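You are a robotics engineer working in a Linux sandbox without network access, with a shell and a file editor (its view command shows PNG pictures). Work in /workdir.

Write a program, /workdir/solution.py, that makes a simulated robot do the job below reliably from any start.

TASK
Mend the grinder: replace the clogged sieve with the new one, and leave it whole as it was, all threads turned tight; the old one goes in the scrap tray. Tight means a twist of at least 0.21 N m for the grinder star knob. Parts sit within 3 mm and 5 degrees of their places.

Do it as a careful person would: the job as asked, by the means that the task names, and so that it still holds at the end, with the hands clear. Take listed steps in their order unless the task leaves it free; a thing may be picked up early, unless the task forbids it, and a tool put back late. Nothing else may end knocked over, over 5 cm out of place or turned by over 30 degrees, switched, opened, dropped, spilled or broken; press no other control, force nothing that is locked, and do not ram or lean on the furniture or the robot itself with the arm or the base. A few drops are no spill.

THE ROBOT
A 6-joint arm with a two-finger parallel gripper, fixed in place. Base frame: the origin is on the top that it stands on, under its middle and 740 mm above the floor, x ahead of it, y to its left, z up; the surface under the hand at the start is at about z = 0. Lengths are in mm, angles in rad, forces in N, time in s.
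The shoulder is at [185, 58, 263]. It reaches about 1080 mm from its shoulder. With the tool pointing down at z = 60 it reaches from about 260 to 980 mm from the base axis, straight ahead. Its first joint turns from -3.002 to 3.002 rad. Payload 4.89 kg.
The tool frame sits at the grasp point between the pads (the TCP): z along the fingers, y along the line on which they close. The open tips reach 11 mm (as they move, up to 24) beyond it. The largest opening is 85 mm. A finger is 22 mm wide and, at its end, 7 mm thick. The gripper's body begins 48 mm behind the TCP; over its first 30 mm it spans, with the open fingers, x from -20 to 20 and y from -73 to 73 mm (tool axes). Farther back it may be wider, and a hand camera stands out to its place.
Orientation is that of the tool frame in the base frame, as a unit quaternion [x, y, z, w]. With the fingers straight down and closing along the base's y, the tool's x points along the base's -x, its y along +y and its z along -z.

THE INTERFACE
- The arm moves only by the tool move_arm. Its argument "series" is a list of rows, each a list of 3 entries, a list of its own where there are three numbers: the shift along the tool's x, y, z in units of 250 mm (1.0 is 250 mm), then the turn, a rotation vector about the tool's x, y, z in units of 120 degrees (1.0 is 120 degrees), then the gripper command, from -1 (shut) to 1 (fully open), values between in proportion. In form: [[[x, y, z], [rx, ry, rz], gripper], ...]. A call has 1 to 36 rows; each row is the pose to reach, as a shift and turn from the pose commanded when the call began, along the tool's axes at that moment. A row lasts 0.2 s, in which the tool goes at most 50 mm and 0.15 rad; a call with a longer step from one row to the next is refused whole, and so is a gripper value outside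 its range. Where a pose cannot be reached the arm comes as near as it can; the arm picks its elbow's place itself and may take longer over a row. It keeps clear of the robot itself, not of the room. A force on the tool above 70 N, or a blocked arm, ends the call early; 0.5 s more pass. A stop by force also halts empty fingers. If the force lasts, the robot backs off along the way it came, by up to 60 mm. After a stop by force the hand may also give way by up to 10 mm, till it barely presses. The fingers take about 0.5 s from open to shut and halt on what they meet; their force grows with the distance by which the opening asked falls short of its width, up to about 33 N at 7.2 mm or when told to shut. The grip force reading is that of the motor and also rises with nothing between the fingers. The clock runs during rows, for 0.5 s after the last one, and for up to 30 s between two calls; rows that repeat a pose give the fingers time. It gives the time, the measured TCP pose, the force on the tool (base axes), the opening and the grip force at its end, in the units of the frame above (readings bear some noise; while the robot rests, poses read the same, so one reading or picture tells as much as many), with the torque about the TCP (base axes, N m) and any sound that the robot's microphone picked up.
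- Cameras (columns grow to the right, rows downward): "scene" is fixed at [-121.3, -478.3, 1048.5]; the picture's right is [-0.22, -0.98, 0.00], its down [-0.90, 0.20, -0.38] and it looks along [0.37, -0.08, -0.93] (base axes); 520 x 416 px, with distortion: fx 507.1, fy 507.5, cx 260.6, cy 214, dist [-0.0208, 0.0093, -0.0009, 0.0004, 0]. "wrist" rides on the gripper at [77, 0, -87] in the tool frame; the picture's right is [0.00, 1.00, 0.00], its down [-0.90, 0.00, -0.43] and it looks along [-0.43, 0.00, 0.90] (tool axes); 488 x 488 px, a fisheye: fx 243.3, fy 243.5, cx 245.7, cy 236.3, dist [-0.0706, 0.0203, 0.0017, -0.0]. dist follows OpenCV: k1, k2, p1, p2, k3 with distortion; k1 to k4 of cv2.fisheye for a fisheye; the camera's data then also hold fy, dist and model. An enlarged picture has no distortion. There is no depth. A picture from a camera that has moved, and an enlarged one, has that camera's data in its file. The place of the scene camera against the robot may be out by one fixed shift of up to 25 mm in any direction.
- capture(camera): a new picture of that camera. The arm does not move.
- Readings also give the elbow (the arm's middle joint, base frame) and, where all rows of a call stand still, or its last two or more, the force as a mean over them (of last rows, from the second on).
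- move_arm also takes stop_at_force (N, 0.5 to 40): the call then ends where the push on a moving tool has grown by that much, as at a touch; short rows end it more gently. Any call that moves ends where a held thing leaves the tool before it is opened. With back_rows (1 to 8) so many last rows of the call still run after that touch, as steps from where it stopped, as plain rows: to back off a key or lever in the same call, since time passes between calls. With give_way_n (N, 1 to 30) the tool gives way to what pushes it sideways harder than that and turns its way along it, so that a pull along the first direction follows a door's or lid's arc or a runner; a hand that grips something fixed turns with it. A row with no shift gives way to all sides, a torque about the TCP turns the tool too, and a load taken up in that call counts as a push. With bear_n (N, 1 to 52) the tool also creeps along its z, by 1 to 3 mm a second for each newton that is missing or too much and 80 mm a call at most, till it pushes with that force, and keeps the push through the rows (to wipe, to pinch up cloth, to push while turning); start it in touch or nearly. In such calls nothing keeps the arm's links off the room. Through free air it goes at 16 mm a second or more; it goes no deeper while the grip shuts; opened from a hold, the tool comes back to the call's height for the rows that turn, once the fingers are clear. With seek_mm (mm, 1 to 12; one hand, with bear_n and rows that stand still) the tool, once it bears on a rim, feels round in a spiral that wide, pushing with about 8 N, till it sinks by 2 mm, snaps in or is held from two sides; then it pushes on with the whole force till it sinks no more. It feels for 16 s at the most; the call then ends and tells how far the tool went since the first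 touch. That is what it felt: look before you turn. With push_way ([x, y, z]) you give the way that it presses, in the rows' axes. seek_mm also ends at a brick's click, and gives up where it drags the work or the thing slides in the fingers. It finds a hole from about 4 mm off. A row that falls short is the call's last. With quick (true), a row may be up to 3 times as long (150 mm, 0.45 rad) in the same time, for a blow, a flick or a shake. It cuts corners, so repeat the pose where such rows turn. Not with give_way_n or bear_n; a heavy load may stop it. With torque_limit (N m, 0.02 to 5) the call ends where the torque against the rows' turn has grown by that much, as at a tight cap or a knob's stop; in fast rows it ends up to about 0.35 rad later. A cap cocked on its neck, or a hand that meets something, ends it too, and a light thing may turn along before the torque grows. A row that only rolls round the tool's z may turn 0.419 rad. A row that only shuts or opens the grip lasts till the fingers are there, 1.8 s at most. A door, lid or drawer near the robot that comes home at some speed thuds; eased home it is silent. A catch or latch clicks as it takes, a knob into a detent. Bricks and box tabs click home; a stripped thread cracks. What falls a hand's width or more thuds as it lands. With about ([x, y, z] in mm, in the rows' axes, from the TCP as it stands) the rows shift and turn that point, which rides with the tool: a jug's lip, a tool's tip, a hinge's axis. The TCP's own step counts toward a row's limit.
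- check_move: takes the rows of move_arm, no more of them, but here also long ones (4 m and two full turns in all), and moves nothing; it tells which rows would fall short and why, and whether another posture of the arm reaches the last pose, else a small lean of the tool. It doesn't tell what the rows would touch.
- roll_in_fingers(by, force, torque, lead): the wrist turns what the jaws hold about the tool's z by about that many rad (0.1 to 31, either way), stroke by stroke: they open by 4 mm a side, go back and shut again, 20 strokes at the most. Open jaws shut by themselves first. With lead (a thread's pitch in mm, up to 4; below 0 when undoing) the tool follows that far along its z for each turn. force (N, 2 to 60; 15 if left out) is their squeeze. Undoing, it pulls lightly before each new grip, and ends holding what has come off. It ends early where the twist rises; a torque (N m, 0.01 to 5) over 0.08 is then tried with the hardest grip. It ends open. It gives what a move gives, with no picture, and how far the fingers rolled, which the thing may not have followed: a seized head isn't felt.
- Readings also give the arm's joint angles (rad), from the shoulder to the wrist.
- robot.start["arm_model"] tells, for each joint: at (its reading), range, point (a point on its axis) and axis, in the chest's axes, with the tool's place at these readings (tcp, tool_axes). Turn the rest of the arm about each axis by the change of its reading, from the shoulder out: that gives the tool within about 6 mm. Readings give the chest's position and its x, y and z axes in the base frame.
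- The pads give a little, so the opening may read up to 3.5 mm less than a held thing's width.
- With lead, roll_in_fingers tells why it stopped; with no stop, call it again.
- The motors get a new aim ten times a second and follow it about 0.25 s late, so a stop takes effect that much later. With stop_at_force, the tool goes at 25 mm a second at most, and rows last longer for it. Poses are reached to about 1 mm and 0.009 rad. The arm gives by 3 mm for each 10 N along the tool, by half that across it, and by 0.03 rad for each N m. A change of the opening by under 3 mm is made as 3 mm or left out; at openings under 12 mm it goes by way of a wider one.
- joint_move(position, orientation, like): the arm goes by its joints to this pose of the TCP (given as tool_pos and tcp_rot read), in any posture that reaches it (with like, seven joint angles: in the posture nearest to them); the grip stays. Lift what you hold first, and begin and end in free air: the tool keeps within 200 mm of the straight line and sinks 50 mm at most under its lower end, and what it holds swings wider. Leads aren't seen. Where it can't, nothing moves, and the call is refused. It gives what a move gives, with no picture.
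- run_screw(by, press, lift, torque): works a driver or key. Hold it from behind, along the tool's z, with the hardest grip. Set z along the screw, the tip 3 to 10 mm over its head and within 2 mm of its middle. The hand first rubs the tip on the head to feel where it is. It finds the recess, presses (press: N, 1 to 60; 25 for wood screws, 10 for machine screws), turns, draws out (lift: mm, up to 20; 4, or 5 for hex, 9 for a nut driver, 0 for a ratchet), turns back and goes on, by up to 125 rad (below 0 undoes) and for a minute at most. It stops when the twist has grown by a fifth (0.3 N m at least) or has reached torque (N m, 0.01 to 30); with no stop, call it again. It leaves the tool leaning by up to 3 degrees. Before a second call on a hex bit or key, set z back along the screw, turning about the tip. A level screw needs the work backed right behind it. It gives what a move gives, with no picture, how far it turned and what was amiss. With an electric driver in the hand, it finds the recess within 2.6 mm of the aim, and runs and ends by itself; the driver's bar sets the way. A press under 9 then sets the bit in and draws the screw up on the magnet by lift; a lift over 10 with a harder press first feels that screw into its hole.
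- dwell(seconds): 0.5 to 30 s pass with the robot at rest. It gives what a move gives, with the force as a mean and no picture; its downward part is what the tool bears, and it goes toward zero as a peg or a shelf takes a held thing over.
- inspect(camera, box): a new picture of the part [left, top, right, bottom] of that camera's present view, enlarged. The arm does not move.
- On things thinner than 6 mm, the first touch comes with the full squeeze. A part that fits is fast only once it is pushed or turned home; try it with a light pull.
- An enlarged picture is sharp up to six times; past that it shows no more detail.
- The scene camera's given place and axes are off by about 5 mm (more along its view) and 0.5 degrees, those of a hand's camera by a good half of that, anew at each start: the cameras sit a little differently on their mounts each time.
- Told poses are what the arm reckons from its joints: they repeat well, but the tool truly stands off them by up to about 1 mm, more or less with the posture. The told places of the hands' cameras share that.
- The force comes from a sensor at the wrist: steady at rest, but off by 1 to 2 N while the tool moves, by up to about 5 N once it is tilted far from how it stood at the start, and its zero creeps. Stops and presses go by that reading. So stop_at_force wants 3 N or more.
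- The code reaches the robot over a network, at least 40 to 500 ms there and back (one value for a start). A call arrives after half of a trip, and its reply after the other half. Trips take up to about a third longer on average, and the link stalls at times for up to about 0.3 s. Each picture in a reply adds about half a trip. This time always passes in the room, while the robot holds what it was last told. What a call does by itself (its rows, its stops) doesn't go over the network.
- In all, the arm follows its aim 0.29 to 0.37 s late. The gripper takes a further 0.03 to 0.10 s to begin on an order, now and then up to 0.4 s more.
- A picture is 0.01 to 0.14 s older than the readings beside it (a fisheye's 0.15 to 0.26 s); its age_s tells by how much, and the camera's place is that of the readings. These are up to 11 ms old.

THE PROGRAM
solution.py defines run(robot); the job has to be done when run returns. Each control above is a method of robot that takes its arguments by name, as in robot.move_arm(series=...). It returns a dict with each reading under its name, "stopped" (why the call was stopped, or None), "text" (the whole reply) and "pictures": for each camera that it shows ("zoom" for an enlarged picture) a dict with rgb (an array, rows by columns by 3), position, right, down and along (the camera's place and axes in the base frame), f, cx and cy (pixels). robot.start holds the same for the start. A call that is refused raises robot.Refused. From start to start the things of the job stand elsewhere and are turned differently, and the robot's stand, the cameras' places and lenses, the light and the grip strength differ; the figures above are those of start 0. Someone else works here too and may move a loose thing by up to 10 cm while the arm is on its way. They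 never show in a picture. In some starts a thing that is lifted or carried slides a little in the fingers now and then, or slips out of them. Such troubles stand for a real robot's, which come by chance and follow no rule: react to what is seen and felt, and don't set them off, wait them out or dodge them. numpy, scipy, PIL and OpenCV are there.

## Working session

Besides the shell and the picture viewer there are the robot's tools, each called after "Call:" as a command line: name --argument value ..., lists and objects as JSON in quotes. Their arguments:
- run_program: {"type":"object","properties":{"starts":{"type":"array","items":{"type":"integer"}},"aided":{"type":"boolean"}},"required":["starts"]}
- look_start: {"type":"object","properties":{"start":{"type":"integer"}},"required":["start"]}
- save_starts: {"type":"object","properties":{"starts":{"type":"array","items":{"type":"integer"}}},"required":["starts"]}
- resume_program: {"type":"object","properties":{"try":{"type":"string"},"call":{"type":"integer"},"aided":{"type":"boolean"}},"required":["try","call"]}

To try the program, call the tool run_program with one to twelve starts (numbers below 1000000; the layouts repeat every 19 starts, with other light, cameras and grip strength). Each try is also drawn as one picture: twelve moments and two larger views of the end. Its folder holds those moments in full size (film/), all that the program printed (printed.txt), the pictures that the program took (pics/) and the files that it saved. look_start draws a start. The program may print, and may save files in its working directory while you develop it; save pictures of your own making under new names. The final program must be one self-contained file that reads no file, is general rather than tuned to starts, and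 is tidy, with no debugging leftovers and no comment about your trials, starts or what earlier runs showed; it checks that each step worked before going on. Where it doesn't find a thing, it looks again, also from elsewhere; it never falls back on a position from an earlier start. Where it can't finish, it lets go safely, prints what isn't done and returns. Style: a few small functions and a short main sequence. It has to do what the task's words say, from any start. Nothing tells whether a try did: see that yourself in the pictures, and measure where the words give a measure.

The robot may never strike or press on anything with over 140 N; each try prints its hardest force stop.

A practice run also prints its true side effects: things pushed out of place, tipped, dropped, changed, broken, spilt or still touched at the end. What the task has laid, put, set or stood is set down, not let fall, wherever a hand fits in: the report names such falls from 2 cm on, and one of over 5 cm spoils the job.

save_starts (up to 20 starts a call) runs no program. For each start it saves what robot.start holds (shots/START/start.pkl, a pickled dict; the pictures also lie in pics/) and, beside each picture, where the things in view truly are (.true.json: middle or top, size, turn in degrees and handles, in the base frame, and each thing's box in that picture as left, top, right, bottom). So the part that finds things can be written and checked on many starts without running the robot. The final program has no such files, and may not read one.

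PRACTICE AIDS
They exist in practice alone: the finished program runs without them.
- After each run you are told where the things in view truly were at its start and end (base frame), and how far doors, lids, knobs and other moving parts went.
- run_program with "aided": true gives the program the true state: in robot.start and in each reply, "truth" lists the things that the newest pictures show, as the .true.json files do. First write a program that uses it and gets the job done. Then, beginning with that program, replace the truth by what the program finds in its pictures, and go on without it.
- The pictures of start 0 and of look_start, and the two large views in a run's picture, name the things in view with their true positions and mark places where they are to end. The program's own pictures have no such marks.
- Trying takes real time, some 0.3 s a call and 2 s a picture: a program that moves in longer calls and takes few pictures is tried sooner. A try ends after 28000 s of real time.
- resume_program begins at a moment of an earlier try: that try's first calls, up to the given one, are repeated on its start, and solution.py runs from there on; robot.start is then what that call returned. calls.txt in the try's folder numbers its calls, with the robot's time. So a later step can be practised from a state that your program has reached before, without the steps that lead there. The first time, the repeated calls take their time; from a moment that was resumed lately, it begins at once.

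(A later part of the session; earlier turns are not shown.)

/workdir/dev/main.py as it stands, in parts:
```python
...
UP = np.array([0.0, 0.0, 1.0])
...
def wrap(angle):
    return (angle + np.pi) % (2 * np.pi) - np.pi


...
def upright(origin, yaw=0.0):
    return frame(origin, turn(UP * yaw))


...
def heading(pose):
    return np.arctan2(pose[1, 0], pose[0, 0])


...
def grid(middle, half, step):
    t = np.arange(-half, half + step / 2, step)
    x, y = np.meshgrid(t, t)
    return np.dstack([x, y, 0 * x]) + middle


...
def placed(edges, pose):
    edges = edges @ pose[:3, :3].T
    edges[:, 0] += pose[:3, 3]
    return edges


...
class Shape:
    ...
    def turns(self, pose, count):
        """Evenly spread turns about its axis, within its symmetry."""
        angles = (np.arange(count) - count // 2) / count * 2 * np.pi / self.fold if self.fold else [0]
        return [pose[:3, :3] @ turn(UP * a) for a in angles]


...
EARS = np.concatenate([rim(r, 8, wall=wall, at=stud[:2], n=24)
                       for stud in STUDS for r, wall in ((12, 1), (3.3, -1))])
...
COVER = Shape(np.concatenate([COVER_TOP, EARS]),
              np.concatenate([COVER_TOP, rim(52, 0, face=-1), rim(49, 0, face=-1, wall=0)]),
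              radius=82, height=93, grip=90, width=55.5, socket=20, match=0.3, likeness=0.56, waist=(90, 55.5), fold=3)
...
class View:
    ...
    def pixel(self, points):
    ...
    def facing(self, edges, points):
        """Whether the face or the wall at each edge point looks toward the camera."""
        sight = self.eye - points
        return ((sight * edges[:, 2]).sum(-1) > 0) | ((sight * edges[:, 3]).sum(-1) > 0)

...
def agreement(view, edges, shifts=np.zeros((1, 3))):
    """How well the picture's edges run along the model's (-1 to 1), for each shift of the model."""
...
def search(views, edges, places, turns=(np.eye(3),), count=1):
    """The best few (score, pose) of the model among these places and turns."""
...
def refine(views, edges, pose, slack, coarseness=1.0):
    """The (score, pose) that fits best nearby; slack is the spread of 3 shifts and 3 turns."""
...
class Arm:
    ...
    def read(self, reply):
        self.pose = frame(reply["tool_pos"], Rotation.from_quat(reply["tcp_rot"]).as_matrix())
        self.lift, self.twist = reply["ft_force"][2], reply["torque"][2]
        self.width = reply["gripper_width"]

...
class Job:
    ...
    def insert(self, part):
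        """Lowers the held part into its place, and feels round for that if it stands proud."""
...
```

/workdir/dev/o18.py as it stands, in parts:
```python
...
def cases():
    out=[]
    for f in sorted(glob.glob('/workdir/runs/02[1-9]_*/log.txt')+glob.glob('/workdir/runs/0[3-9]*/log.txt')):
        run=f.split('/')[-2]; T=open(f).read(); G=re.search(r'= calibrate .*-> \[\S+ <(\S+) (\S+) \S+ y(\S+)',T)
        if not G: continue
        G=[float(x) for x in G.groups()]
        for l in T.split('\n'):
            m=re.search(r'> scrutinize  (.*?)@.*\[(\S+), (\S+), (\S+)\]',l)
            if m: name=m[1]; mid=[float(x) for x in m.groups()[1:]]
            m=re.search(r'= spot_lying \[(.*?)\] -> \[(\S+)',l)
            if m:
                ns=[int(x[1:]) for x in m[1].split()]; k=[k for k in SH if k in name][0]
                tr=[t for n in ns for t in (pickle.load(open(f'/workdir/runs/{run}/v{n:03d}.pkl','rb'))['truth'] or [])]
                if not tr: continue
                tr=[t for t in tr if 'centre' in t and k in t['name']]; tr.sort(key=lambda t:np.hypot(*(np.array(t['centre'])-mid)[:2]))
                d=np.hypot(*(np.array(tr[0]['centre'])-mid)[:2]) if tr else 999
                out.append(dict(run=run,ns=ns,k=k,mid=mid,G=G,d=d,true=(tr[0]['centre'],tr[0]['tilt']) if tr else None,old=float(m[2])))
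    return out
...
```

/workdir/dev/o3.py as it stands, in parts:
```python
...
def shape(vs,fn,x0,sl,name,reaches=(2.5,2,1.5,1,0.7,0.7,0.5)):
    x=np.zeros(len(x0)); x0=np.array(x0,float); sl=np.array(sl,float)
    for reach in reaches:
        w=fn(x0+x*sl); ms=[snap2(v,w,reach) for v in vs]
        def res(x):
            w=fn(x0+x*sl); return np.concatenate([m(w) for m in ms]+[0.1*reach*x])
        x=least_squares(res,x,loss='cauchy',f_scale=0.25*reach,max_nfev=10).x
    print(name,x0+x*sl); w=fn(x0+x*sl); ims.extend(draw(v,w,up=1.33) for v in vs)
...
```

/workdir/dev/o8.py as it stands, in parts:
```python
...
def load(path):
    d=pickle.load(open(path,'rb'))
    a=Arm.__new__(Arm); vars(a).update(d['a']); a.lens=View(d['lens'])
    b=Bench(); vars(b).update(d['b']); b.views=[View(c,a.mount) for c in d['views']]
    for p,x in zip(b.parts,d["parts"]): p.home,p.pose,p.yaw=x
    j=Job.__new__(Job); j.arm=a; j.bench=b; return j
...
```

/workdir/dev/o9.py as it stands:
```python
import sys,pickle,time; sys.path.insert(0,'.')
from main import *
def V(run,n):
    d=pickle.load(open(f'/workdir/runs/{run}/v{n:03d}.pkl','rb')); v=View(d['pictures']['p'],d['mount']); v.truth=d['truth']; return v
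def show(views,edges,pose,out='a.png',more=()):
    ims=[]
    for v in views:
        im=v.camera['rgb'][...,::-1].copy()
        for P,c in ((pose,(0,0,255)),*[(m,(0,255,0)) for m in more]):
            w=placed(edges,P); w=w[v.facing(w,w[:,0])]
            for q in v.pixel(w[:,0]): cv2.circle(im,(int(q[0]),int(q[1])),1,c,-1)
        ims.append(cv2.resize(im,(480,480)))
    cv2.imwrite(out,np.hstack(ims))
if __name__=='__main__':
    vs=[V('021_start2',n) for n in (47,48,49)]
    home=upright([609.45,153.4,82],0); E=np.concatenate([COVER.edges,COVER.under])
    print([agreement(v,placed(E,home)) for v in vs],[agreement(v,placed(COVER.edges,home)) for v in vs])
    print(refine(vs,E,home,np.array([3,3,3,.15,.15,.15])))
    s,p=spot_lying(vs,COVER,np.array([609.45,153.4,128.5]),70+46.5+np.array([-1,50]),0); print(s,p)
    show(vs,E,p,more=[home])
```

Call:
run_program --starts '[112,113,114,115,116,117,118,119,120,121,122,123]'

```text
start 112: the program ran to its end; ended at 2101 s after 887 calls; force stops 0; side effects: none; picture: runs/028_start112/film.png
truly, at the start (base frame, mm): new sieve middle [839.0, -120.0, 17.0], turned 130.0 degrees; feed throat middle [590.0, -253.0, 124.0], turned -180.0 degrees; grinder cover middle [590.0, -268.0, 128.0], turned -180.0 degrees; grinder star knob middle [590.0, -323.0, 101.0], turned -180.0 degrees; grinder star knob middle [651.0, -218.0, 101.0], turned -180.0 degrees; grinder star knob middle [529.0, -218.0, 101.0], turned -180.0 degrees; scrap tray top [330.0, -248.0, 4.0], turned -180.0 degrees; scrap tray middle [330.0, -248.0, 14.0], turned -180.0 degrees
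truly, at the end (base frame, mm): feed throat middle [591.0, -253.0, 124.0], turned 180.0 degrees; grinder cover middle [590.0, -268.0, 128.0], turned 180.0 degrees; grinder star knob middle [590.0, -323.0, 100.0], turned -130.0 degrees; grinder star knob middle [651.0, -218.0, 100.0], turned -159.0 degrees; grinder star knob middle [529.0, -218.0, 100.0], turned -134.0 degrees; clogged sieve middle [302.0, -247.0, 21.0], turned 146.0 degrees; scrap tray top [302.0, -246.0, 4.0], turned -176.0 degrees; scrap tray middle [302.0, -246.0, 14.0], turned -176.0 degrees
909 #375 carry stopped in row 7: the held thing left the tool; the commande
1068 #449 grasp the fingers met something above the clogged sieve
The grinder is mended.
end 2101.3 calls 887 real 922

start 113: the program ran to its end; ended at 2114 s after 781 calls; force stops 0; side effects: none; picture: runs/028_start113/film.png
truly, at the start (base frame, mm): new sieve middle [465.0, -290.0, 17.0], turned 121.0 degrees; grinder cover middle [621.0, -242.0, 128.0], turned -45.0 degrees; grinder star knob middle [660.0, -203.0, 101.0], turned -45.0 degrees; grinder star knob middle [543.0, -234.0, 101.0], turned -45.0 degrees; grinder star knob middle [628.0, -320.0, 101.0], turned -45.0 degrees; scrap tray top [791.0, -440.0, 4.0], turned -45.0 degrees; leaflet middle [537.0, 117.0, 133.0], turned -43.0 degrees
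truly, at the end (base frame, mm): feed throat middle [610.0, -253.0, 124.0], turned -45.0 degrees; grinder cover middle [621.0, -242.0, 128.0], turned -45.0 degrees; grinder star knob middle [660.0, -203.0, 100.0], turned 32.0 degrees; grinder star knob middle [543.0, -234.0, 100.0], turned 16.0 degrees; grinder star knob middle [628.0, -320.0, 100.0], turned 32.0 degrees; clogged sieve middle [790.0, -441.0, 21.0], turned -46.0 degrees; scrap tray top [791.0, -440.0, 4.0], turned -45.0 degrees; scrap tray middle [791.0, -440.0, 14.0], turned -45.0 degrees
The grinder is mended.
end 2114.2 calls 781 real 869

start 114: the program ran to its end; ended at 2076 s after 885 calls; force stops 0; side effects: none; picture: runs/028_start114/film.png
truly, at the start (base frame, mm): new sieve middle [400.0, -652.0, 17.0], turned 114.0 degrees; feed throat middle [253.0, -610.0, 124.0], turned -90.0 degrees; grinder cover middle [268.0, -610.0, 128.0], turned -90.0 degrees; grinder star knob middle [323.0, -610.0, 101.0], turned -90.0 degrees; grinder star knob middle [218.0, -549.0, 101.0], turned -90.0 degrees; grinder star knob middle [218.0, -671.0, 101.0], turned -90.0 degrees; scrap tray top [248.0, -870.0, 4.0], turned -90.0 degrees; leaflet middle [474.0, -296.0, 133.0], turned -97.0 degrees
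truly, at the end (base frame, mm): feed throat middle [253.0, -610.0, 124.0], turned -90.0 degrees; grinder cover middle [267.0, -610.0, 128.0], turned -90.0 degrees; grinder star knob middle [218.0, -549.0, 100.0], turned -59.0 degrees; grinder star knob middle [218.0, -671.0, 100.0], turned -36.0 degrees; clogged sieve middle [246.0, -871.0, 21.0], turned -90.0 degrees; scrap tray top [248.0, -870.0, 4.0], turned -90.0 degrees; scrap tray middle [248.0, -870.0, 14.0], turned -90.0 degrees
1179 #565 pick the star knob 1 is not in the fingers
The grinder is mended.
end 2076.3 calls 885 real 923

start 115: the program ran to its end; ended at 2057 s after 794 calls; force stops 0; side effects: none; picture: runs/028_start115/film.png
truly, at the start (base frame, mm): new sieve middle [475.0, -111.0, 17.0], turned -14.0 degrees; feed throat middle [610.0, -252.0, 124.0], turned -45.0 degrees; grinder cover middle [621.0, -242.0, 128.0], turned -45.0 degrees; grinder star knob middle [660.0, -203.0, 101.0], turned -45.0 degrees; grinder star knob middle [543.0, -234.0, 101.0], turned -45.0 degrees; grinder star knob middle [628.0, -320.0, 101.0], turned -45.0 degrees; scrap tray top [791.0, -440.0, 4.0], turned -45.0 degrees
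truly, at the end (base frame, mm): feed throat middle [611.0, -252.0, 124.0], turned -45.0 degrees; grinder cover middle [621.0, -241.0, 128.0], turned -45.0 degrees; grinder star knob middle [660.0, -203.0, 100.0], turned -6.0 degrees; grinder star knob middle [628.0, -320.0, 100.0], turned 35.0 degrees; clogged sieve middle [791.0, -441.0, 21.0], turned -45.0 degrees; scrap tray top [791.0, -440.0, 4.0], turned -45.0 degrees; scrap tray middle [791.0, -440.0, 14.0], turned -45.0 degrees
The grinder is mended.
end 2056.6 calls 794 real 865

start 116: the program ran to its end; ended at 1831 s after 822 calls; force stops 0; side effects: none; picture: runs/028_start116/film.png
truly, at the start (base frame, mm): new sieve middle [481.0, 88.0, 17.0], turned -158.0 degrees; feed throat middle [610.0, 153.0, 124.0], turned 0.0 degrees; grinder cover middle [610.0, 168.0, 128.0], turned 0.0 degrees; grinder star knob middle [610.0, 223.0, 101.0], turned 0.0 degrees; grinder star knob middle [549.0, 118.0, 101.0], turned 0.0 degrees; grinder star knob middle [671.0, 118.0, 101.0], turned 0.0 degrees; scrap tray top [870.0, 148.0, 4.0], turned 0.0 degrees; leaflet middle [353.0, 369.0, 133.0], turned -1.0 degrees
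truly, at the end (base frame, mm): feed throat middle [610.0, 153.0, 124.0], turned -3.0 degrees; grinder cover middle [610.0, 168.0, 128.0], turned 0.0 degrees; grinder star knob middle [671.0, 118.0, 100.0], turned 172.0 degrees; clogged sieve middle [870.0, 147.0, 21.0], turned 0.0 degrees; scrap tray top [870.0, 148.0, 4.0], turned 0.0 degrees; scrap tray middle [870.0, 148.0, 14.0], turned 0.0 degrees; leaflet middle [353.0, 369.0, 133.0], turned -1.0 degrees
The grinder is mended.
end 1830.6 calls 822 real 817

start 117: the program ran to its end; ended at 2034 s after 836 calls; force stops 0; side effects: none; picture: runs/028_start117/film.png
truly, at the start (base frame, mm): new sieve middle [256.0, -263.0, 17.0], turned 64.0 degrees; grinder cover middle [218.0, -510.0, 128.0], turned -90.0 degrees; grinder star knob middle [273.0, -510.0, 101.0], turned -90.0 degrees; grinder star knob middle [168.0, -449.0, 101.0], turned -90.0 degrees; grinder star knob middle [168.0, -571.0, 101.0], turned -90.0 degrees; scrap tray top [198.0, -770.0, 4.0], turned -90.0 degrees
truly, at the end (base frame, mm): feed throat middle [203.0, -510.0, 124.0], turned -93.0 degrees; grinder cover middle [218.0, -511.0, 128.0], turned -90.0 degrees; grinder star knob middle [273.0, -510.0, 100.0], turned 98.0 degrees; grinder star knob middle [168.0, -449.0, 100.0], turned 107.0 degrees; grinder star knob middle [168.0, -571.0, 100.0], turned -82.0 degrees; clogged sieve middle [197.0, -771.0, 21.0], turned -90.0 degrees; scrap tray top [198.0, -770.0, 4.0], turned -90.0 degrees; scrap tray middle [198.0, -770.0, 14.0], turned -90.0 degrees
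The grinder is mended.
end 2034.1 calls 836 real 879

start 118: the program ran to its end; ended at 2058 s after 763 calls; force stops 0; side effects: none; picture: runs/028_start118/film.png
truly, at the start (base frame, mm): new sieve middle [221.0, -400.0, 17.0], turned 174.0 degrees; feed throat middle [253.0, -610.0, 124.0], turned -90.0 degrees; grinder cover middle [268.0, -610.0, 128.0], turned -90.0 degrees; grinder star knob middle [323.0, -610.0, 101.0], turned -90.0 degrees; grinder star knob middle [218.0, -549.0, 101.0], turned -90.0 degrees; grinder star knob middle [218.0, -671.0, 101.0], turned -90.0 degrees; scrap tray top [248.0, -870.0, 4.0], turned -90.0 degrees
truly, at the end (base frame, mm): feed throat middle [253.0, -610.0, 124.0], turned -90.0 degrees; grinder cover middle [268.0, -610.0, 128.0], turned -90.0 degrees; grinder star knob middle [218.0, -671.0, 100.0], turned -80.0 degrees; clogged sieve middle [247.0, -871.0, 21.0], turned -90.0 degrees; scrap tray top [248.0, -870.0, 4.0], turned -90.0 degrees; scrap tray middle [248.0, -870.0, 14.0], turned -90.0 degrees
The grinder is mended.
end 2057.9 calls 763 real 862

start 119: the program ran to its end; ended at 2073 s after 804 calls; force stops 0; side effects: none; picture: runs/028_start119/film.png
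truly, at the start (base frame, mm): new sieve middle [291.0, -298.0, 17.0], turned -119.0 degrees; feed throat middle [253.0, -610.0, 124.0], turned -90.0 degrees; grinder cover middle [268.0, -610.0, 128.0], turned -90.0 degrees; grinder star knob middle [323.0, -610.0, 101.0], turned -90.0 degrees; grinder star knob middle [218.0, -549.0, 101.0], turned -90.0 degrees; grinder star knob middle [218.0, -671.0, 101.0], turned -90.0 degrees; scrap tray top [248.0, -870.0, 4.0], turned -90.0 degrees
truly, at the end (base frame, mm): feed throat middle [252.0, -612.0, 124.0], turned -91.0 degrees; grinder cover middle [266.0, -617.0, 128.0], turned -106.0 degrees; grinder star knob middle [323.0, -610.0, 100.0], turned -132.0 degrees; grinder star knob middle [218.0, -549.0, 100.0], turned -118.0 degrees; grinder star knob middle [218.0, -671.0, 101.0], turned -63.0 degrees; clogged sieve middle [246.0, -872.0, 21.0], turned -90.0 degrees; scrap tray top [248.0, -870.0, 4.0], turned -90.0 degrees; scrap tray middle [248.0, -870.0, 14.0], turned -90.0 degrees; leaflet middle [513.0, -439.0, 133.0], turned -90.0 degrees
1329 #571 examine a pose is out of reach
The grinder is mended.
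end 2072.6 calls 804 real 850

start 120: the program ran to its end; ended at 1928 s after 809 calls; force stops 0; side effects: none; picture: runs/028_start120/film.png
truly, at the start (base frame, mm): new sieve middle [234.0, -371.0, 17.0], turned -105.0 degrees; feed throat middle [540.0, -323.0, 124.0], turned -45.0 degrees; grinder cover middle [550.0, -312.0, 128.0], turned -45.0 degrees; grinder star knob middle [589.0, -274.0, 101.0], turned -45.0 degrees; grinder star knob middle [472.0, -305.0, 101.0], turned -45.0 degrees; grinder star knob middle [558.0, -391.0, 101.0], turned -45.0 degrees; scrap tray top [720.0, -510.0, 4.0], turned -45.0 degrees
truly, at the end (base frame, mm): feed throat middle [540.0, -323.0, 124.0], turned -46.0 degrees; grinder cover middle [551.0, -313.0, 128.0], turned -45.0 degrees; grinder star knob middle [589.0, -274.0, 100.0], turned 25.0 degrees; grinder star knob middle [558.0, -391.0, 100.0], turned 115.0 degrees; clogged sieve middle [721.0, -510.0, 21.0], turned -40.0 degrees; scrap tray top [720.0, -511.0, 4.0], turned -45.0 degrees; scrap tray middle [720.0, -511.0, 14.0], turned -45.0 degrees
842 #336 carry stopped in row 21: the held thing left the tool; the command
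The grinder is mended.
end 1928.0 calls 809 real 855

start 121: the program ran to its end; ended at 1850 s after 843 calls; force stops 0; side effects: none; picture: runs/028_start121/film.png
truly, at the start (base frame, mm): new sieve middle [385.0, -624.0, 17.0], turned 53.0 degrees; feed throat middle [203.0, -560.0, 124.0], turned -90.0 degrees; grinder cover middle [218.0, -560.0, 128.0], turned -90.0 degrees; grinder star knob middle [273.0, -560.0, 101.0], turned -90.0 degrees; grinder star knob middle [168.0, -499.0, 101.0], turned -90.0 degrees; grinder star knob middle [168.0, -621.0, 101.0], turned -90.0 degrees; scrap tray top [198.0, -820.0, 4.0], turned -90.0 degrees; leaflet middle [426.0, -275.0, 133.0], turned -89.0 degrees
truly, at the end (base frame, mm): feed throat middle [203.0, -560.0, 124.0], turned -89.0 degrees; grinder cover middle [218.0, -561.0, 128.0], turned -90.0 degrees; grinder star knob middle [273.0, -560.0, 100.0], turned -104.0 degrees; grinder star knob middle [168.0, -499.0, 100.0], turned -67.0 degrees; grinder star knob middle [168.0, -621.0, 100.0], turned -45.0 degrees; clogged sieve middle [197.0, -822.0, 21.0], turned -90.0 degrees; scrap tray top [198.0, -820.0, 4.0], turned -90.0 degrees; scrap tray middle [198.0, -820.0, 14.0], turned -90.0 degrees
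The grinder is mended.
end 1850.3 calls 843 real 836

start 122: the program ran to its end; ended at 1995 s after 878 calls; force stops 0; side effects: none; picture: runs/028_start122/film.png
truly, at the start (base frame, mm): new sieve middle [279.0, -405.0, 17.0], turned 109.0 degrees; feed throat middle [253.0, -610.0, 124.0], turned -90.0 degrees; grinder cover middle [268.0, -610.0, 128.0], turned -90.0 degrees; grinder star knob middle [323.0, -610.0, 101.0], turned -90.0 degrees; grinder star knob middle [218.0, -549.0, 101.0], turned -90.0 degrees; grinder star knob middle [218.0, -671.0, 101.0], turned -90.0 degrees; scrap tray top [248.0, -870.0, 4.0], turned -90.0 degrees; leaflet middle [542.0, -397.0, 133.0], turned -89.0 degrees
truly, at the end (base frame, mm): feed throat middle [253.0, -610.0, 124.0], turned -90.0 degrees; grinder cover middle [268.0, -610.0, 128.0], turned -90.0 degrees; grinder star knob middle [218.0, -549.0, 100.0], turned -6.0 degrees; grinder star knob middle [218.0, -671.0, 100.0], turned -17.0 degrees; clogged sieve middle [246.0, -872.0, 21.0], turned -90.0 degrees; scrap tray top [248.0, -870.0, 4.0], turned -90.0 degrees; scrap tray middle [248.0, -870.0, 14.0], turned -90.0 degrees
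1435 #673 pick the star knob 2 is not in the fingers
The grinder is mended.
end 1995.1 calls 878 real 875

start 123: the program ran to its end; ended at 1899 s after 784 calls; force stops 0; side effects: none; picture: runs/028_start123/film.png
truly, at the start (base frame, mm): new sieve middle [441.0, -191.0, 17.0], turned 76.0 degrees; grinder cover middle [621.0, -242.0, 128.0], turned -45.0 degrees; grinder star knob middle [660.0, -203.0, 101.0], turned -45.0 degrees; grinder star knob middle [543.0, -234.0, 101.0], turned -45.0 degrees; grinder star knob middle [628.0, -320.0, 101.0], turned -45.0 degrees; scrap tray top [791.0, -440.0, 4.0], turned -45.0 degrees; leaflet middle [476.0, 104.0, 133.0], turned -45.0 degrees
truly, at the end (base frame, mm): feed throat middle [611.0, -252.0, 124.0], turned -45.0 degrees; grinder cover middle [621.0, -242.0, 128.0], turned -45.0 degrees; grinder star knob middle [660.0, -203.0, 100.0], turned -20.0 degrees; grinder star knob middle [543.0, -234.0, 100.0], turned -45.0 degrees; grinder star knob middle [628.0, -320.0, 100.0], turned -14.0 degrees; clogged sieve middle [789.0, -440.0, 21.0], turned -46.0 degrees; scrap tray top [791.0, -440.0, 4.0], turned -45.0 degrees; scrap tray middle [791.0, -440.0, 14.0], turned -45.0 degrees
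The grinder is mended.
end 1899.2 calls 784 real 834
```

```bash
cd /workdir/runs/028_start119; grep -n "cover" log.txt | cut -c1-200 | head -50; n=$(grep -n "> fit  cover" log.txt | head -1 | cut -d: -f1); sed -n "$n,$((n+95))p" log.txt | grep -v "check \|hover refused\|STATE\|dwel" | cut -c1-170
```

```text
173:  768.3 STATE 264 step 5 take_off cover
174:  768.3 > take_off  cover@<252.3 -610.5 82.0 y-90.0 l0.0>
175:  768.3  > locate  cover@<252.3 -610.5 82.0 y-90.0 l0.0>
176:  768.3   > examine  cover@<252.3 -610.5 82.0 y-90.0 l0.0>
180:  776.8  > stand_up  cover@<252.5 -610.4 81.9 y-89.9 l0.0>
183:  802.8  > free_place  cover@<252.5 -610.4 81.9 y-89.9 l0.0>
187:  802.8  > locate  cover@<252.5 -610.4 81.9 y-89.9 l0.0>
188:  802.8   > examine  cover@<252.5 -610.4 81.9 y-89.9 l0.0>
192:  812.7  > pick  cover@<252.4 -610.7 81.8 y-89.9 l0.0>
193:  812.7   > grasp  cover@<252.4 -610.7 81.8 y-89.9 l0.0> 171.80
199:  821.6   > grip  cover@<252.4 -610.7 81.8 y-89.9 l0.0>
202:  826.2  > set_down  cover@<252.4 -610.7 81.8 y-89.9 l0.0> <52.3 -670.5 0.0 y-89.9 l0.0> 2.09
203:  826.2   > carry  cover@<252.4 -610.7 81.8 y-89.9 l0.0> <52.3 -670.8 91.2 y120.0 l0.6>
205:  834.8   > release  cover@<52.3 -670.5 0.0 y-89.8 l0.0>
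208:  838.9  > locate  cover@<52.3 -670.5 0.0 y-89.8 l0.0>
209:  838.9   > examine  cover@<52.3 -670.5 0.0 y-89.8 l0.0>
361: 1197.9 STATE 506 step 10 fit cover
362: 1197.9 > fit  cover@<50.7 -673.3 0.0 y-89.9 l0.0>
365: 1223.2  > locate  cover@<50.7 -673.3 0.0 y-89.9 l0.0>
366: 1223.2   > examine  cover@<50.7 -673.3 0.0 y-89.9 l0.0>
370: 1232.2  > stand_up  cover@<50.6 -673.2 0.0 y-89.9 l0.0>
371: 1232.2  > pick  cover@<50.6 -673.2 0.0 y-89.9 l0.0>
372: 1232.2   > grasp  cover@<50.6 -673.2 0.0 y-89.9 l0.0> 90.01
378: 1248.3   > grip  cover@<50.6 -673.2 0.0 y-89.9 l0.0>
381: 1252.2  > insert  cover@<50.6 -673.2 0.0 y-89.9 l0.0>
382: 1252.2   > carry  cover@<50.6 -673.2 0.0 y-89.9 l0.0> <251.9 -610.8 172.6 y120.0 l0.1>
383: 1258.8   > measure_hold  cover@<50.6 -673.2 0.0 y-89.9 l0.0>
392: 1287.1   > release  cover@<252.3 -610.5 82.0 y-90.0 l0.0> 12
395: 1291.1  > confirm  cover@<252.3 -610.5 82.0 y-90.0 l0.0>
396: 1291.1   > examine  cover@<252.3 -610.5 82.0 y-90.0 l0.0>
412: 1329.6 > recover 
 1197.9 > fit  cover@<50.7 -673.3 0.0 y-89.9 l0.0>
 1197.9  > survey 
 1201.3   #508 move  p[252.3, -610.8, 234.6] F[-0.3, -0.1, 0.3] T-0.03 w85.2  
 1223.2  > locate  cover@<50.7 -673.3 0.0 y-89.9 l0.0>
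 1223.2   > examine  cover@<50.7 -673.3 0.0 y-89.9 l0.0>
 1232.2    = search [v71] -> [[0.72 <50.7 -673.3 0.0 y-89.9 l0.0>]] (0s)
 1232.2    = refine [v71] -> [0.72 <50.6 -673.2 0.0 y-89.9 l0.0>] (0s)
 1232.2   = examine  -> True
 1232.2  > stand_up  cover@<50.6 -673.2 0.0 y-89.9 l0.0>
 1232.2  > pick  cover@<50.6 -673.2 0.0 y-89.9 l0.0>
 1232.2   > grasp  cover@<50.6 -673.2 0.0 y-89.9 l0.0> 90.01
 1234.8    #526 move  p[50.1, -673.4, 150.4] F[0.0, -0.4, 0.3] T-0.03 w68.4  
 1236.6    #527 move {'stop_at_force': 8} p[50.2, -673.5, 135.4] F[-0.2, 0.0, 0.2] T-0.02 w68.0  
 1238.2    settle 1 miss [0.1, 0.1, -0.3]
 1241.2    #529 move {'stop_at_force': 6} p[50.6, -672.1, 90.7] F[-0.2, -0.6, 0.5] T-0.01 w68.0  
 1248.3    settle 5 miss [0.5, 0.3, -0.3]
 1248.3   > grip  cover@<50.6 -673.2 0.0 y-89.9 l0.0>
 1250.6    #535 move  p[50.1, -673.4, 90.6] F[0.0, 0.7, -0.1] T-0.03 w55.6  
 1252.2   #536 move {'stop_at_force': 20} p[50.2, -673.4, 98.0] F[-0.5, 0.2, -3.3] T-0.03 w55.6  
 1252.2  > insert  cover@<50.6 -673.2 0.0 y-89.9 l0.0>
 1252.2   > carry  cover@<50.6 -673.2 0.0 y-89.9 l0.0> <251.9 -610.8 172.6 y120.0 l0.1>
 1258.8   > measure_hold  cover@<50.6 -673.2 0.0 y-89.9 l0.0>
 1258.8    = search [v72] -> [[0.31 <250.1 -610.6 145.5 y-89.9 l0.2>]] (0s)
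 1258.8    = refine [v72] -> [0.33 <250.7 -610.6 145.6 y-90.4 l0.2>] (0s)
 1265.0   settle 3 miss [-0.2, 0.0, -0.2]
 1267.8   #543 move {'stop_at_force': 6} p[253.1, -611.0, 203.3] F[0.0, -0.6, -3.1] T-0.02 w55.2  
 1267.8   settle 0 miss [-0.2, -0.1, -0.4]
 1269.2   #544 move {'stop_at_force': 8} p[253.1, -611.6, 201.2] F[0.0, -0.6, -2.1] T-0.02 w55.2 stopped in row 1: the force on the tool changed by as much a 
 1285.8   #545 move {'bear_n': 8, 'seek_mm': 4} p[252.8, -613.8, 178.3] F[-1.1, 0.4, -1.3] T0.00 w54.4 stopped in row 2: it sank and bears again, or is held from t 
 1287.1   #546 move {'stop_at_force': 6} p[253.0, -613.8, 178.3] F[-0.4, 0.3, -2.1] T-0.01 w54.4 stopped in row 1: the force on the tool changed by as much a 
 1287.1   > release  cover@<252.3 -610.5 82.0 y-90.0 l0.0> 12
 1288.7    #547 move  p[253.0, -613.8, 178.3] F[-0.5, 0.0, -0.1] T-0.03 w68.0  
 1291.1    #548 move {'stop_at_force': 10} p[252.3, -614.8, 208.3] F[-0.5, -0.6, -0.4] T-0.04 w68.0  
 1291.1  > confirm  cover@<252.3 -610.5 82.0 y-90.0 l0.0>
 1291.1   > examine  cover@<252.3 -610.5 82.0 y-90.0 l0.0>
 1295.8    = search [v73] -> [[0.59 <251.5 -612.9 82.0 y-105.0 l0.0>]] (0s)
 1295.8    = refine [v73] -> [0.63 <251.8 -613.0 81.7 y-104.8 l0.0>] (0s)
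 1295.8   = examine  -> True
 1298.1 > fasten  star knob 1@<201.0 -470.8 0.7 y-146.1 l0.0>
 1298.1  > fit  star knob 1@<201.0 -470.8 0.7 y-146.1 l0.0>
 1298.1   > survey 
 1301.1    #556 move  p[252.6, -611.0, 234.7] F[-0.2, -0.4, -0.5] T-0.03 w85.2  
 1322.9   > locate  star knob 1@<201.0 -470.8 0.7 y-146.1 l0.0>
 1322.9    > examine  star knob 1@<201.0 -470.8 0.7 y-146.1 l0.0>
 1329.6    ! examine Mishap: a pose is out of reach
 1329.6   ! locate Mishap: a pose is out of reach
 1329.6  ! fit Mishap: a pose is out of reach
 1329.6 ! fasten Mishap: a pose is out of reach
 1329.6 > recover 
 1329.6  > let_go 
 1332.8  #574 move {'stop_at_force': 20} p[211.2, -464.4, 239.4] F[-0.3, 0.1, 0.1] T-0.03 w85.2  
 1334.2 > fasten  star knob 1@<201.0 -470.8 0.7 y-146.1 l0.0>
 1334.2  > fit  star knob 1@<201.0 -470.8 0.7 y-146.1 l0.0>
 1334.2   > survey 
 1359.5   > locate  star knob 1@<201.0 -470.8 0.7 y-146.1 l0.0>
 1359.5    > examine  star knob 1@<201.0 -470.8 0.7 y-146.1 l0.0>
 1368.4     = search [v80] -> [[0.84 <201.0 -470.8 0.7 y-146.1 l0.0>]] (0s)
 1368.4     = refine [v80] -> [0.90 <200.9 -470.6 0.6 y-146.1 l0.0>] (0s)
 1368.4    = examine  -> True
 1368.4   > stand_up  star knob 1@<200.9 -470.6 0.6 y-146.1 l0.0>
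 1368.4   > pick  star knob 1@<200.9 -470.6 0.6 y-146.1 l0.0>
 1368.4    > grasp  star knob 1@<200.9 -470.6 0.6 y-146.1 l0.0> 30.13
 1370.9     #595 move  p[201.0, -469.6, 91.0] F[-0.5, -0.6, 0.2] T-0.03 w42.0  
 1372.7     #596 move {'stop_at_force': 8} p[200.9, -470.0, 75.5] F[-0.2, -0.4, 0.1] T-0.02 w42.0  
 1379.7     settle 5 miss [-0.1, -0.5, -0.2]
 1382.7     #602 move {'stop_at_force': 6} p[200.9, -469.8, 30.3] F[-0.8, -0.3, -0.2] T-0.03 w42.0  
 1384.1     settle 1 miss [-0.2, 0.3, -0.3]
 1384.1    > grip  star knob 1@<200.9 -470.6 0.6 y-146.1 l0.0>
 1385.8     #604 move  p[201.0, -471.0, 30.5] F[-0.6, -0.3, 0.4] T-0.04 w30.8  
 1387.3    #605 move {'stop_at_force': 20} p[201.3, -470.7, 38.2] F[-0.2, -0.3, -0.4] T-0.04 w30.8  
 1387.3   > insert  star knob 1@<200.9 -470.6 0.6 y-146.1 l0.0>
 1387.3    > carry  star knob 1@<200.9 -470.6 0.6 y-146.1 l0.0> <217.4 -550.1 125.9 y120.0 l0.3>
 1391.7    > measure_hold  star knob 1@<200.9 -470.6 0.6 y-146.1 l0.0>
 1391.7     = search [v81] -> [[0.84 <216.6 -548.4 140.7 y-125.8 l0.2>]] (0s)
 1391.7     = refine [v81] -> [0.89 <216.8 -549.0 140.1 y-125.6 l0.4>] (0s)
 1395.1    settle 1 miss [-0.2, 0.1, 0.0]
 1397.6    #610 move {'stop_at_force': 6} p[218.1, -550.4, 135.7] F[-0.5, 0.0, 0.6] T-0.01 w30.8  
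 1397.6    settle 0 miss [-0.3, -0.1, -0.0]
 1399.3    #611 move {'stop_at_force': 8} p[217.9, -550.1, 126.3] F[-0.7, 0.3, 0.5] T-0.01 w30.8 stopped in row 2: the force on the tool changed by as much a 
 1399.3    > release  star knob 1@<217.2 -549.7 96.0 y-90.0 l0.0> 7
 1400.9     #612 move  p[218.0, -550.1, 126.3] F[0.1, -0.2, -0.1] T-0.02 w36.8  
 1403.3     #613 move {'stop_at_force': 10} p[218.0, -550.0, 156.8] F[-0.2, -0.3, -0.4] T-0.04 w36.8  
 1403.3   > confirm  star knob 1@<217.2 -549.7 96.0 y-90.0 l0.0>
 1403.3    > examine  star knob 1@<217.2 -549.7 96.0 y-90.0 l0.0>
 1407.9     = search [v82] -> [[0.79 <217.2 -549.7 96.0 y-126.0 l0.0>]] (0s)
 1407.9     = refine [v82] -> [0.95 <217.3 -549.8 96.7 y-125.2 l0.0>] (0s)
 1407.9    = examine  -> True
 1407.9  > tighten  star knob 1@<217.3 -549.8 96.7 y-125.2 l0.0>
 1407.9   > grasp  star knob 1@<217.3 -549.8 96.7 y-125.2 l0.0> 124
 1411.8    #620 move {'stop_at_force': 8} p[217.1, -549.8, 169.1] F[-0.2, -0.2, 0.4] T-0.02 w36.8  
 1411.8    settle 0 miss [0.2, 0.0, -0.1]
 1414.8    #621 move {'stop_at_force': 6} p[217.1, -550.1, 123.8] F[-0.5, -0.5, 0.1] T-0.03 w36.8  
 1414.8    settle 0 miss [0.2, 0.3, 0.2]
 1426.1   #622 move {'torque_limit': 0.3} p[217.7, -549.2, 123.8] F[1.8, 1.1, 0.2] T-0.01 w30.8  
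```

```bash
cd /workdir/dev; cat > /tmp/v.py <<'EOF'
import sys; sys.path.insert(0,'/workdir/dev')
from o9 import *
run='028_start119'
vs=[V(run,n) for n in (71,72,73)]
ims=[]
for v,P in zip(vs,(upright([50.6,-673.2,0],np.radians(-89.9)),upright([250.7,-610.6,145.6],np.radians(-90.4)),upright([251.8,-613,81.7],np.radians(-104.8)))):
    im=v.camera['rgb'][...,::-1].copy()
    w=placed(COVER.edges,P); w=w[v.facing(w,w[:,0])]
    for q in v.pixel(w[:,0]): cv2.circle(im,(int(q[0]),int(q[1])),1,(0,0,255),-1)
    ims.append(cv2.resize(im,(520,520)))
cv2.imwrite('a.png',np.hstack(ims))
EOF
python3 /tmp/v.py; grep -n "^545\|^544\|^543" /workdir/runs/028_start119/calls.txt | cut -c1-400
```

```text
543:543 1267.8 s move_arm
544:544 1269.2 s move_arm
545:545 1285.8 s move_arm
```

View /workdir/dev/a.png

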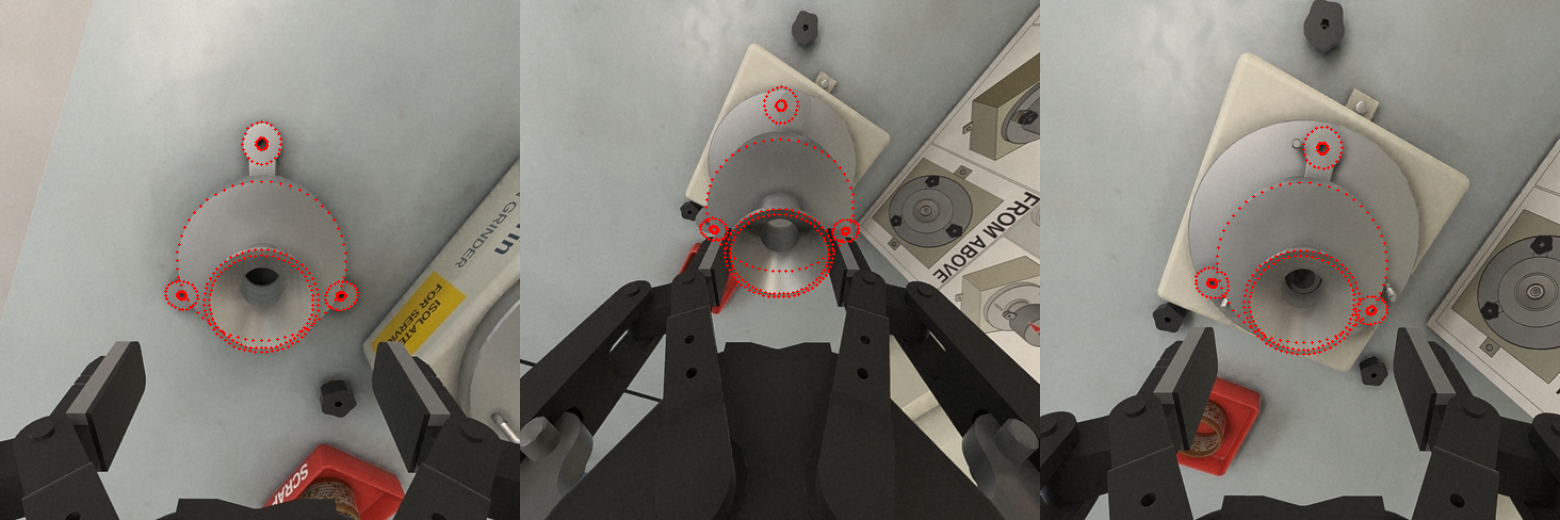

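```bash
cd /workdir/dev; cat > /tmp/v.py <<'EOF'
import sys; sys.path.insert(0,'/workdir/dev')
from o9 import *
run='028_start119'
v=V(run,72); print(v.tone.shape, v.camera['f'], pickle.load(open(f'/workdir/runs/{run}/v072.pkl','rb'))['tool'])
P=upright([250.7,-610.6,145.6],np.radians(-90.4))
im=v.camera['rgb'][...,::-1].copy(); h,w=im.shape[:2]; s=4
box=(int(w*.3),int(h*.08),int(w*.72),int(h*.62))
raw=cv2.resize(im[box[1]:box[3],box[0]:box[2]],None,fx=s,fy=s,interpolation=cv2.INTER_CUBIC); raw=np.clip((raw.astype(float)-60)*1.8,0,255).astype(np.uint8); im=raw.copy()
W=placed(COVER.edges,P); W=W[v.facing(W,W[:,0])]
for q in v.pixel(W[:,0]): cv2.circle(im,(int((q[0]-box[0]+.5)*s),int((q[1]-box[1]+.5)*s)),2,(0,0,255),-1)
o=np.hstack([raw,im]); cv2.imwrite('a.png',cv2.resize(o,None,fx=1300/o.shape[1],fy=1300/o.shape[1],interpolation=cv2.INTER_AREA))
EOF
python3 /tmp/v.py
```

```text
(488, 488, 3) 214.9 ([251.3, -611.1, 242.5], [0.499, 0.866, 0.0, -0.001])
```

View /workdir/dev/a.png

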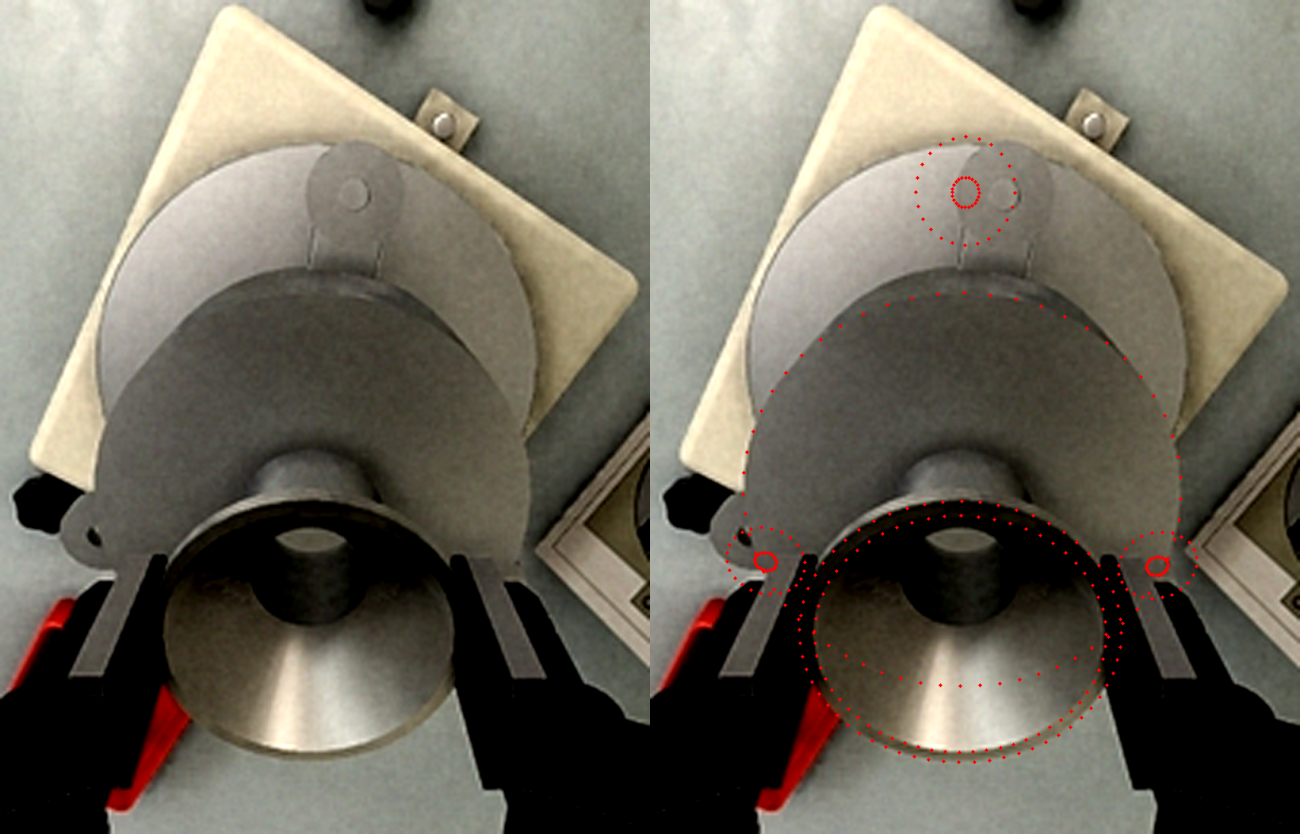

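```bash
cd /workdir/dev; cat > o23.py <<'EOF'
# collect measure_hold cases
import re,glob,pickle
from o9 import *
def P(s):
    x,y,z,yw,l=re.match(r'<(\S+) (\S+) (\S+) y(\S+) l(\S+)>',s).groups(); return np.array([float(x),float(y),float(z),float(yw),float(l)])
def cases():
    out=[]
    for f in sorted(glob.glob('/workdir/runs/02[3-9]_*/log.txt')+glob.glob('/workdir/runs/0[3-9]*/log.txt')):
        L=open(f).read().split('\n'); run=f.split('/')[-2]
        for i,l in enumerate(L):
            m=re.search(r'> measure_hold  (.*?)@',l)
            if not m: continue
            c=[x for x in L[i-4:i] if '> carry' in x]
            r=[x for x in L[i:i+5] if '= refine' in x]; g=[x for x in L[i:i+16] if "'bear_n'" in x]
            if not r or not c: continue
            n=int(re.search(r'\[v(\d+)',r[0])[1]); s=float(re.search(r'-> \[(\S+)',r[0])[1]); p=P(re.search(r'<.*?>',r[0].split('->')[1])[0])
            d=pickle.load(open(f'/workdir/runs/{run}/v{n:03d}.pkl','rb'))
            out.append(dict(run=run,n=n,name=m[1],s=s,p=p,tool=d['tool'],seek=bool(g),truth=d['truth']))
    return out
if __name__=='__main__':
    C=cases(); pickle.dump(C,open('hold.pkl','wb'))
    G={'kn':29.5,'co':90,'fe':36.5,'ne':35}
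    import collections; n=collections.Counter()
    for c in C:
        k=c['name'][:2].replace('st','kn'); dz=c['tool'][0][2]-c['p'][2]-G[k]; n[k]+=1
        T=[t for t in c['truth'] or [] if 'centre' in t and c['name'].split()[1 if k in('kn','ne') else -1] in t['name'] and np.hypot(*(t['centre'][:2]-c['p'][:2]))<20 and t['centre'][2]>c['p'][2]]
        if abs(dz)>2.5 or c['seek'] or (T and T[0]['tilt']%180>1): print(c['run'],c['n'],k,'dz %.1f'%dz,'s',c['s'],'seek' if c['seek'] else '',c['p'][3:],T and (T[0]['yaw'],T[0]['tilt']))
    print(n)
EOF
python3 o23.py
```

```text
023_start10 78 kn dz -0.6 s 0.87  [-66.8   1.7] (131.0, 2)
023_start10 85 kn dz 0.0 s 0.79  [-83.5   1.5] (115.0, 2)
024_start2 209 kn dz -0.4 s 0.84  [113.    1.8] (-49.0, 2)
024_start2 229 kn dz 0.0 s 0.84  [1.7 1.7] (128.0, 2)
025_start107 78 kn dz -2.6 s 0.89  [-33.2   1.1] []
025_start111 83 kn dz -0.6 s 0.87 seek [-113.8    1.4] []
026_start11 237 kn dz 0.0 s 0.8  [55.5  1.8] (110.0, 2)
026_start14 132 kn dz -0.2 s 0.89  [-62.6   2. ] (-9.0, 2)
026_start14 139 kn dz 0.1 s 0.81  [-23.6   2.2] (31.0, 2)
026_start7 163 kn dz -0.2 s 0.84  [-78.1   1.7] (120.0, 2)
028_start117 92 kn dz -4.2 s 0.89  [-103.1    0.8] []
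028_start119 72 co dz 6.9 s 0.33 seek [-90.4   0.2] []
028_start120 72 fe dz 5.2 s 0.73  [-45.1   0.4] []
028_start121 66 fe dz 6.1 s 0.69  [-90.    0.3] []
Counter({'kn': 86, 'fe': 43, 'ne': 42, 'co': 35})
```

```bash
cd /workdir/dev; cat > o24.py <<'EOF'
from o9 import *
C=[c for c in pickle.load(open('hold.pkl','rb')) if c['name']=='cover']
def line(a,b,n=10):
    a,b=np.array(a,float),np.array(b,float); d=(b-a)/np.linalg.norm(b-a)
    return np.array([[a+(b-a)*t,d,UP,np.cross(d,UP)] for t in np.linspace(0,1,n)])
for c in C:
    v=V(c['run'],c['n']); pose=upright(c['p'][:3],np.radians(c['p'][3]))
    A=np.arange(-20,20.1,1.0)
    sc=np.array([agreement(v,placed(EARS,pose@upright(0,np.radians(a))))[0] for a in A])
    i=sc.argmax(); far=np.abs(A-A[i])>3
    t=time.process_time()
    places = np.array([grid(pose[:3, 3] + UP * z, 1.6, 0.8) for z in np.arange(-8, 11, 0.8)])
    s0,p=search([v],COVER.edges[::2],places,COVER.turns(pose,80))[0]
    s,p=refine([v],COVER.edges,p,np.array([1,1,2,.01,.01,.05]))
    T=[t for t in c['truth'] or [] if 'cover' in t['name']]
    print(c['run'],'ears %.0f %.2f vs %.2f'%(A[i],sc[i],sc[far].max()),'| full %.2f %.2f d%.1f'%(s0,s,np.degrees(wrap(heading(p)-heading(pose)))),'true d',T and round(T[0]['yaw']-c['p'][3],1),'%.1fs'%(time.process_time()-t))
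EOF
python3 o24.py
```

```text
023_start10 ears 0 0.20 vs 0.07 | full 0.41 0.40 d-0.0 true d -0.2 1.1s
023_start11 ears -1 0.05 vs 0.04 | full 0.30 0.26 d-35.8 true d -0.5 1.1s
023_start14 ears 0 0.10 vs 0.04 | full 0.35 0.33 d17.8 true d -0.1 1.1s
023_start7 ears 0 0.16 vs 0.05 | full 0.39 0.37 d0.0 true d 0.2 1.1s
024_start2 ears 0 0.19 vs 0.10 | full 0.34 0.34 d-0.0 true d 0.1 1.0s
024_start9 ears 0 0.21 vs 0.20 | full 0.42 0.37 d-18.9 true d 0.2 1.0s
025_start101 ears 0 0.21 vs 0.09 | full 0.36 0.36 d0.0 true d [] 1.1s
025_start102 ears 0 0.18 vs 0.06 | full 0.38 0.35 d0.1 true d [] 1.0s
025_start103 ears 0 0.20 vs 0.06 | full 0.42 0.40 d0.1 true d [] 1.0s
025_start104 ears 0 0.21 vs 0.09 | full 0.43 0.40 d-0.1 true d [] 1.1s
025_start105 ears 0 0.23 vs 0.04 | full 0.36 0.35 d0.0 true d [] 1.1s
025_start106 ears 0 0.12 vs 0.04 | full 0.33 0.30 d23.1 true d [] 1.0s
025_start107 ears 0 0.19 vs 0.16 | full 0.37 0.34 d-22.8 true d [] 1.1s
025_start108 ears 0 0.22 vs 0.09 | full 0.39 0.40 d-0.0 true d [] 1.0s
025_start109 ears 0 0.16 vs 0.15 | full 0.39 0.36 d0.0 true d [] 1.0s
025_start110 ears 1 0.17 vs 0.08 | full 0.41 0.39 d23.2 true d [] 1.1s
025_start111 ears 0 0.21 vs 0.08 | full 0.38 0.39 d-0.2 true d [] 1.1s
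026_start11 ears 0 0.20 vs 0.01 | full 0.33 0.32 d0.0 true d 0.1 1.0s
026_start14 ears 0 0.21 vs 0.07 | full 0.39 0.39 d0.0 true d 0.1 1.0s
026_start2 ears 0 0.23 vs 0.08 | full 0.40 0.40 d-0.1 true d 0.0 1.0s
026_start3 ears 0 0.17 vs 0.11 | full 0.35 0.36 d-0.1 true d -0.3 1.1s
026_start5 ears 0 0.17 vs 0.09 | full 0.36 0.35 d0.4 true d -0.3 1.1s
026_start7 ears -1 0.15 vs 0.05 | full 0.37 0.35 d-39.0 true d 0.2 1.1s
028_start112 ears 0 0.18 vs 0.04 | full 0.40 0.37 d-0.0 true d [] 1.2s
028_start113 ears 0 0.23 vs 0.05 | full 0.40 0.38 d0.0 true d [] 1.1s
028_start114 ears -1 0.23 vs 0.08 | full 0.42 0.39 d0.0 true d [] 1.1s
028_start115 ears 0 0.08 vs 0.06 | full 0.37 0.37 d-23.2 true d [] 1.0s
028_start116 ears -1 0.20 vs 0.05 | full 0.41 0.39 d-0.1 true d [] 1.0s
028_start117 ears 0 0.21 vs 0.03 | full 0.39 0.37 d-0.0 true d [] 1.1s
028_start118 ears -1 0.20 vs 0.05 | full 0.39 0.37 d-0.1 true d [] 1.1s
028_start119 ears -8 0.20 vs 0.04 | full 0.39 0.40 d-8.0 true d [] 1.0s
028_start120 ears 0 0.25 vs 0.05 | full 0.42 0.41 d-0.0 true d [] 1.0s
028_start121 ears 0 0.20 vs 0.07 | full 0.38 0.37 d0.0 true d [] 1.0s
028_start122 ears -1 0.14 vs 0.03 | full 0.34 0.31 d-0.0 true d [] 1.1s
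028_start123 ears 0 0.24 vs 0.06 | full 0.43 0.40 d-0.0 true d [] 1.0s
```

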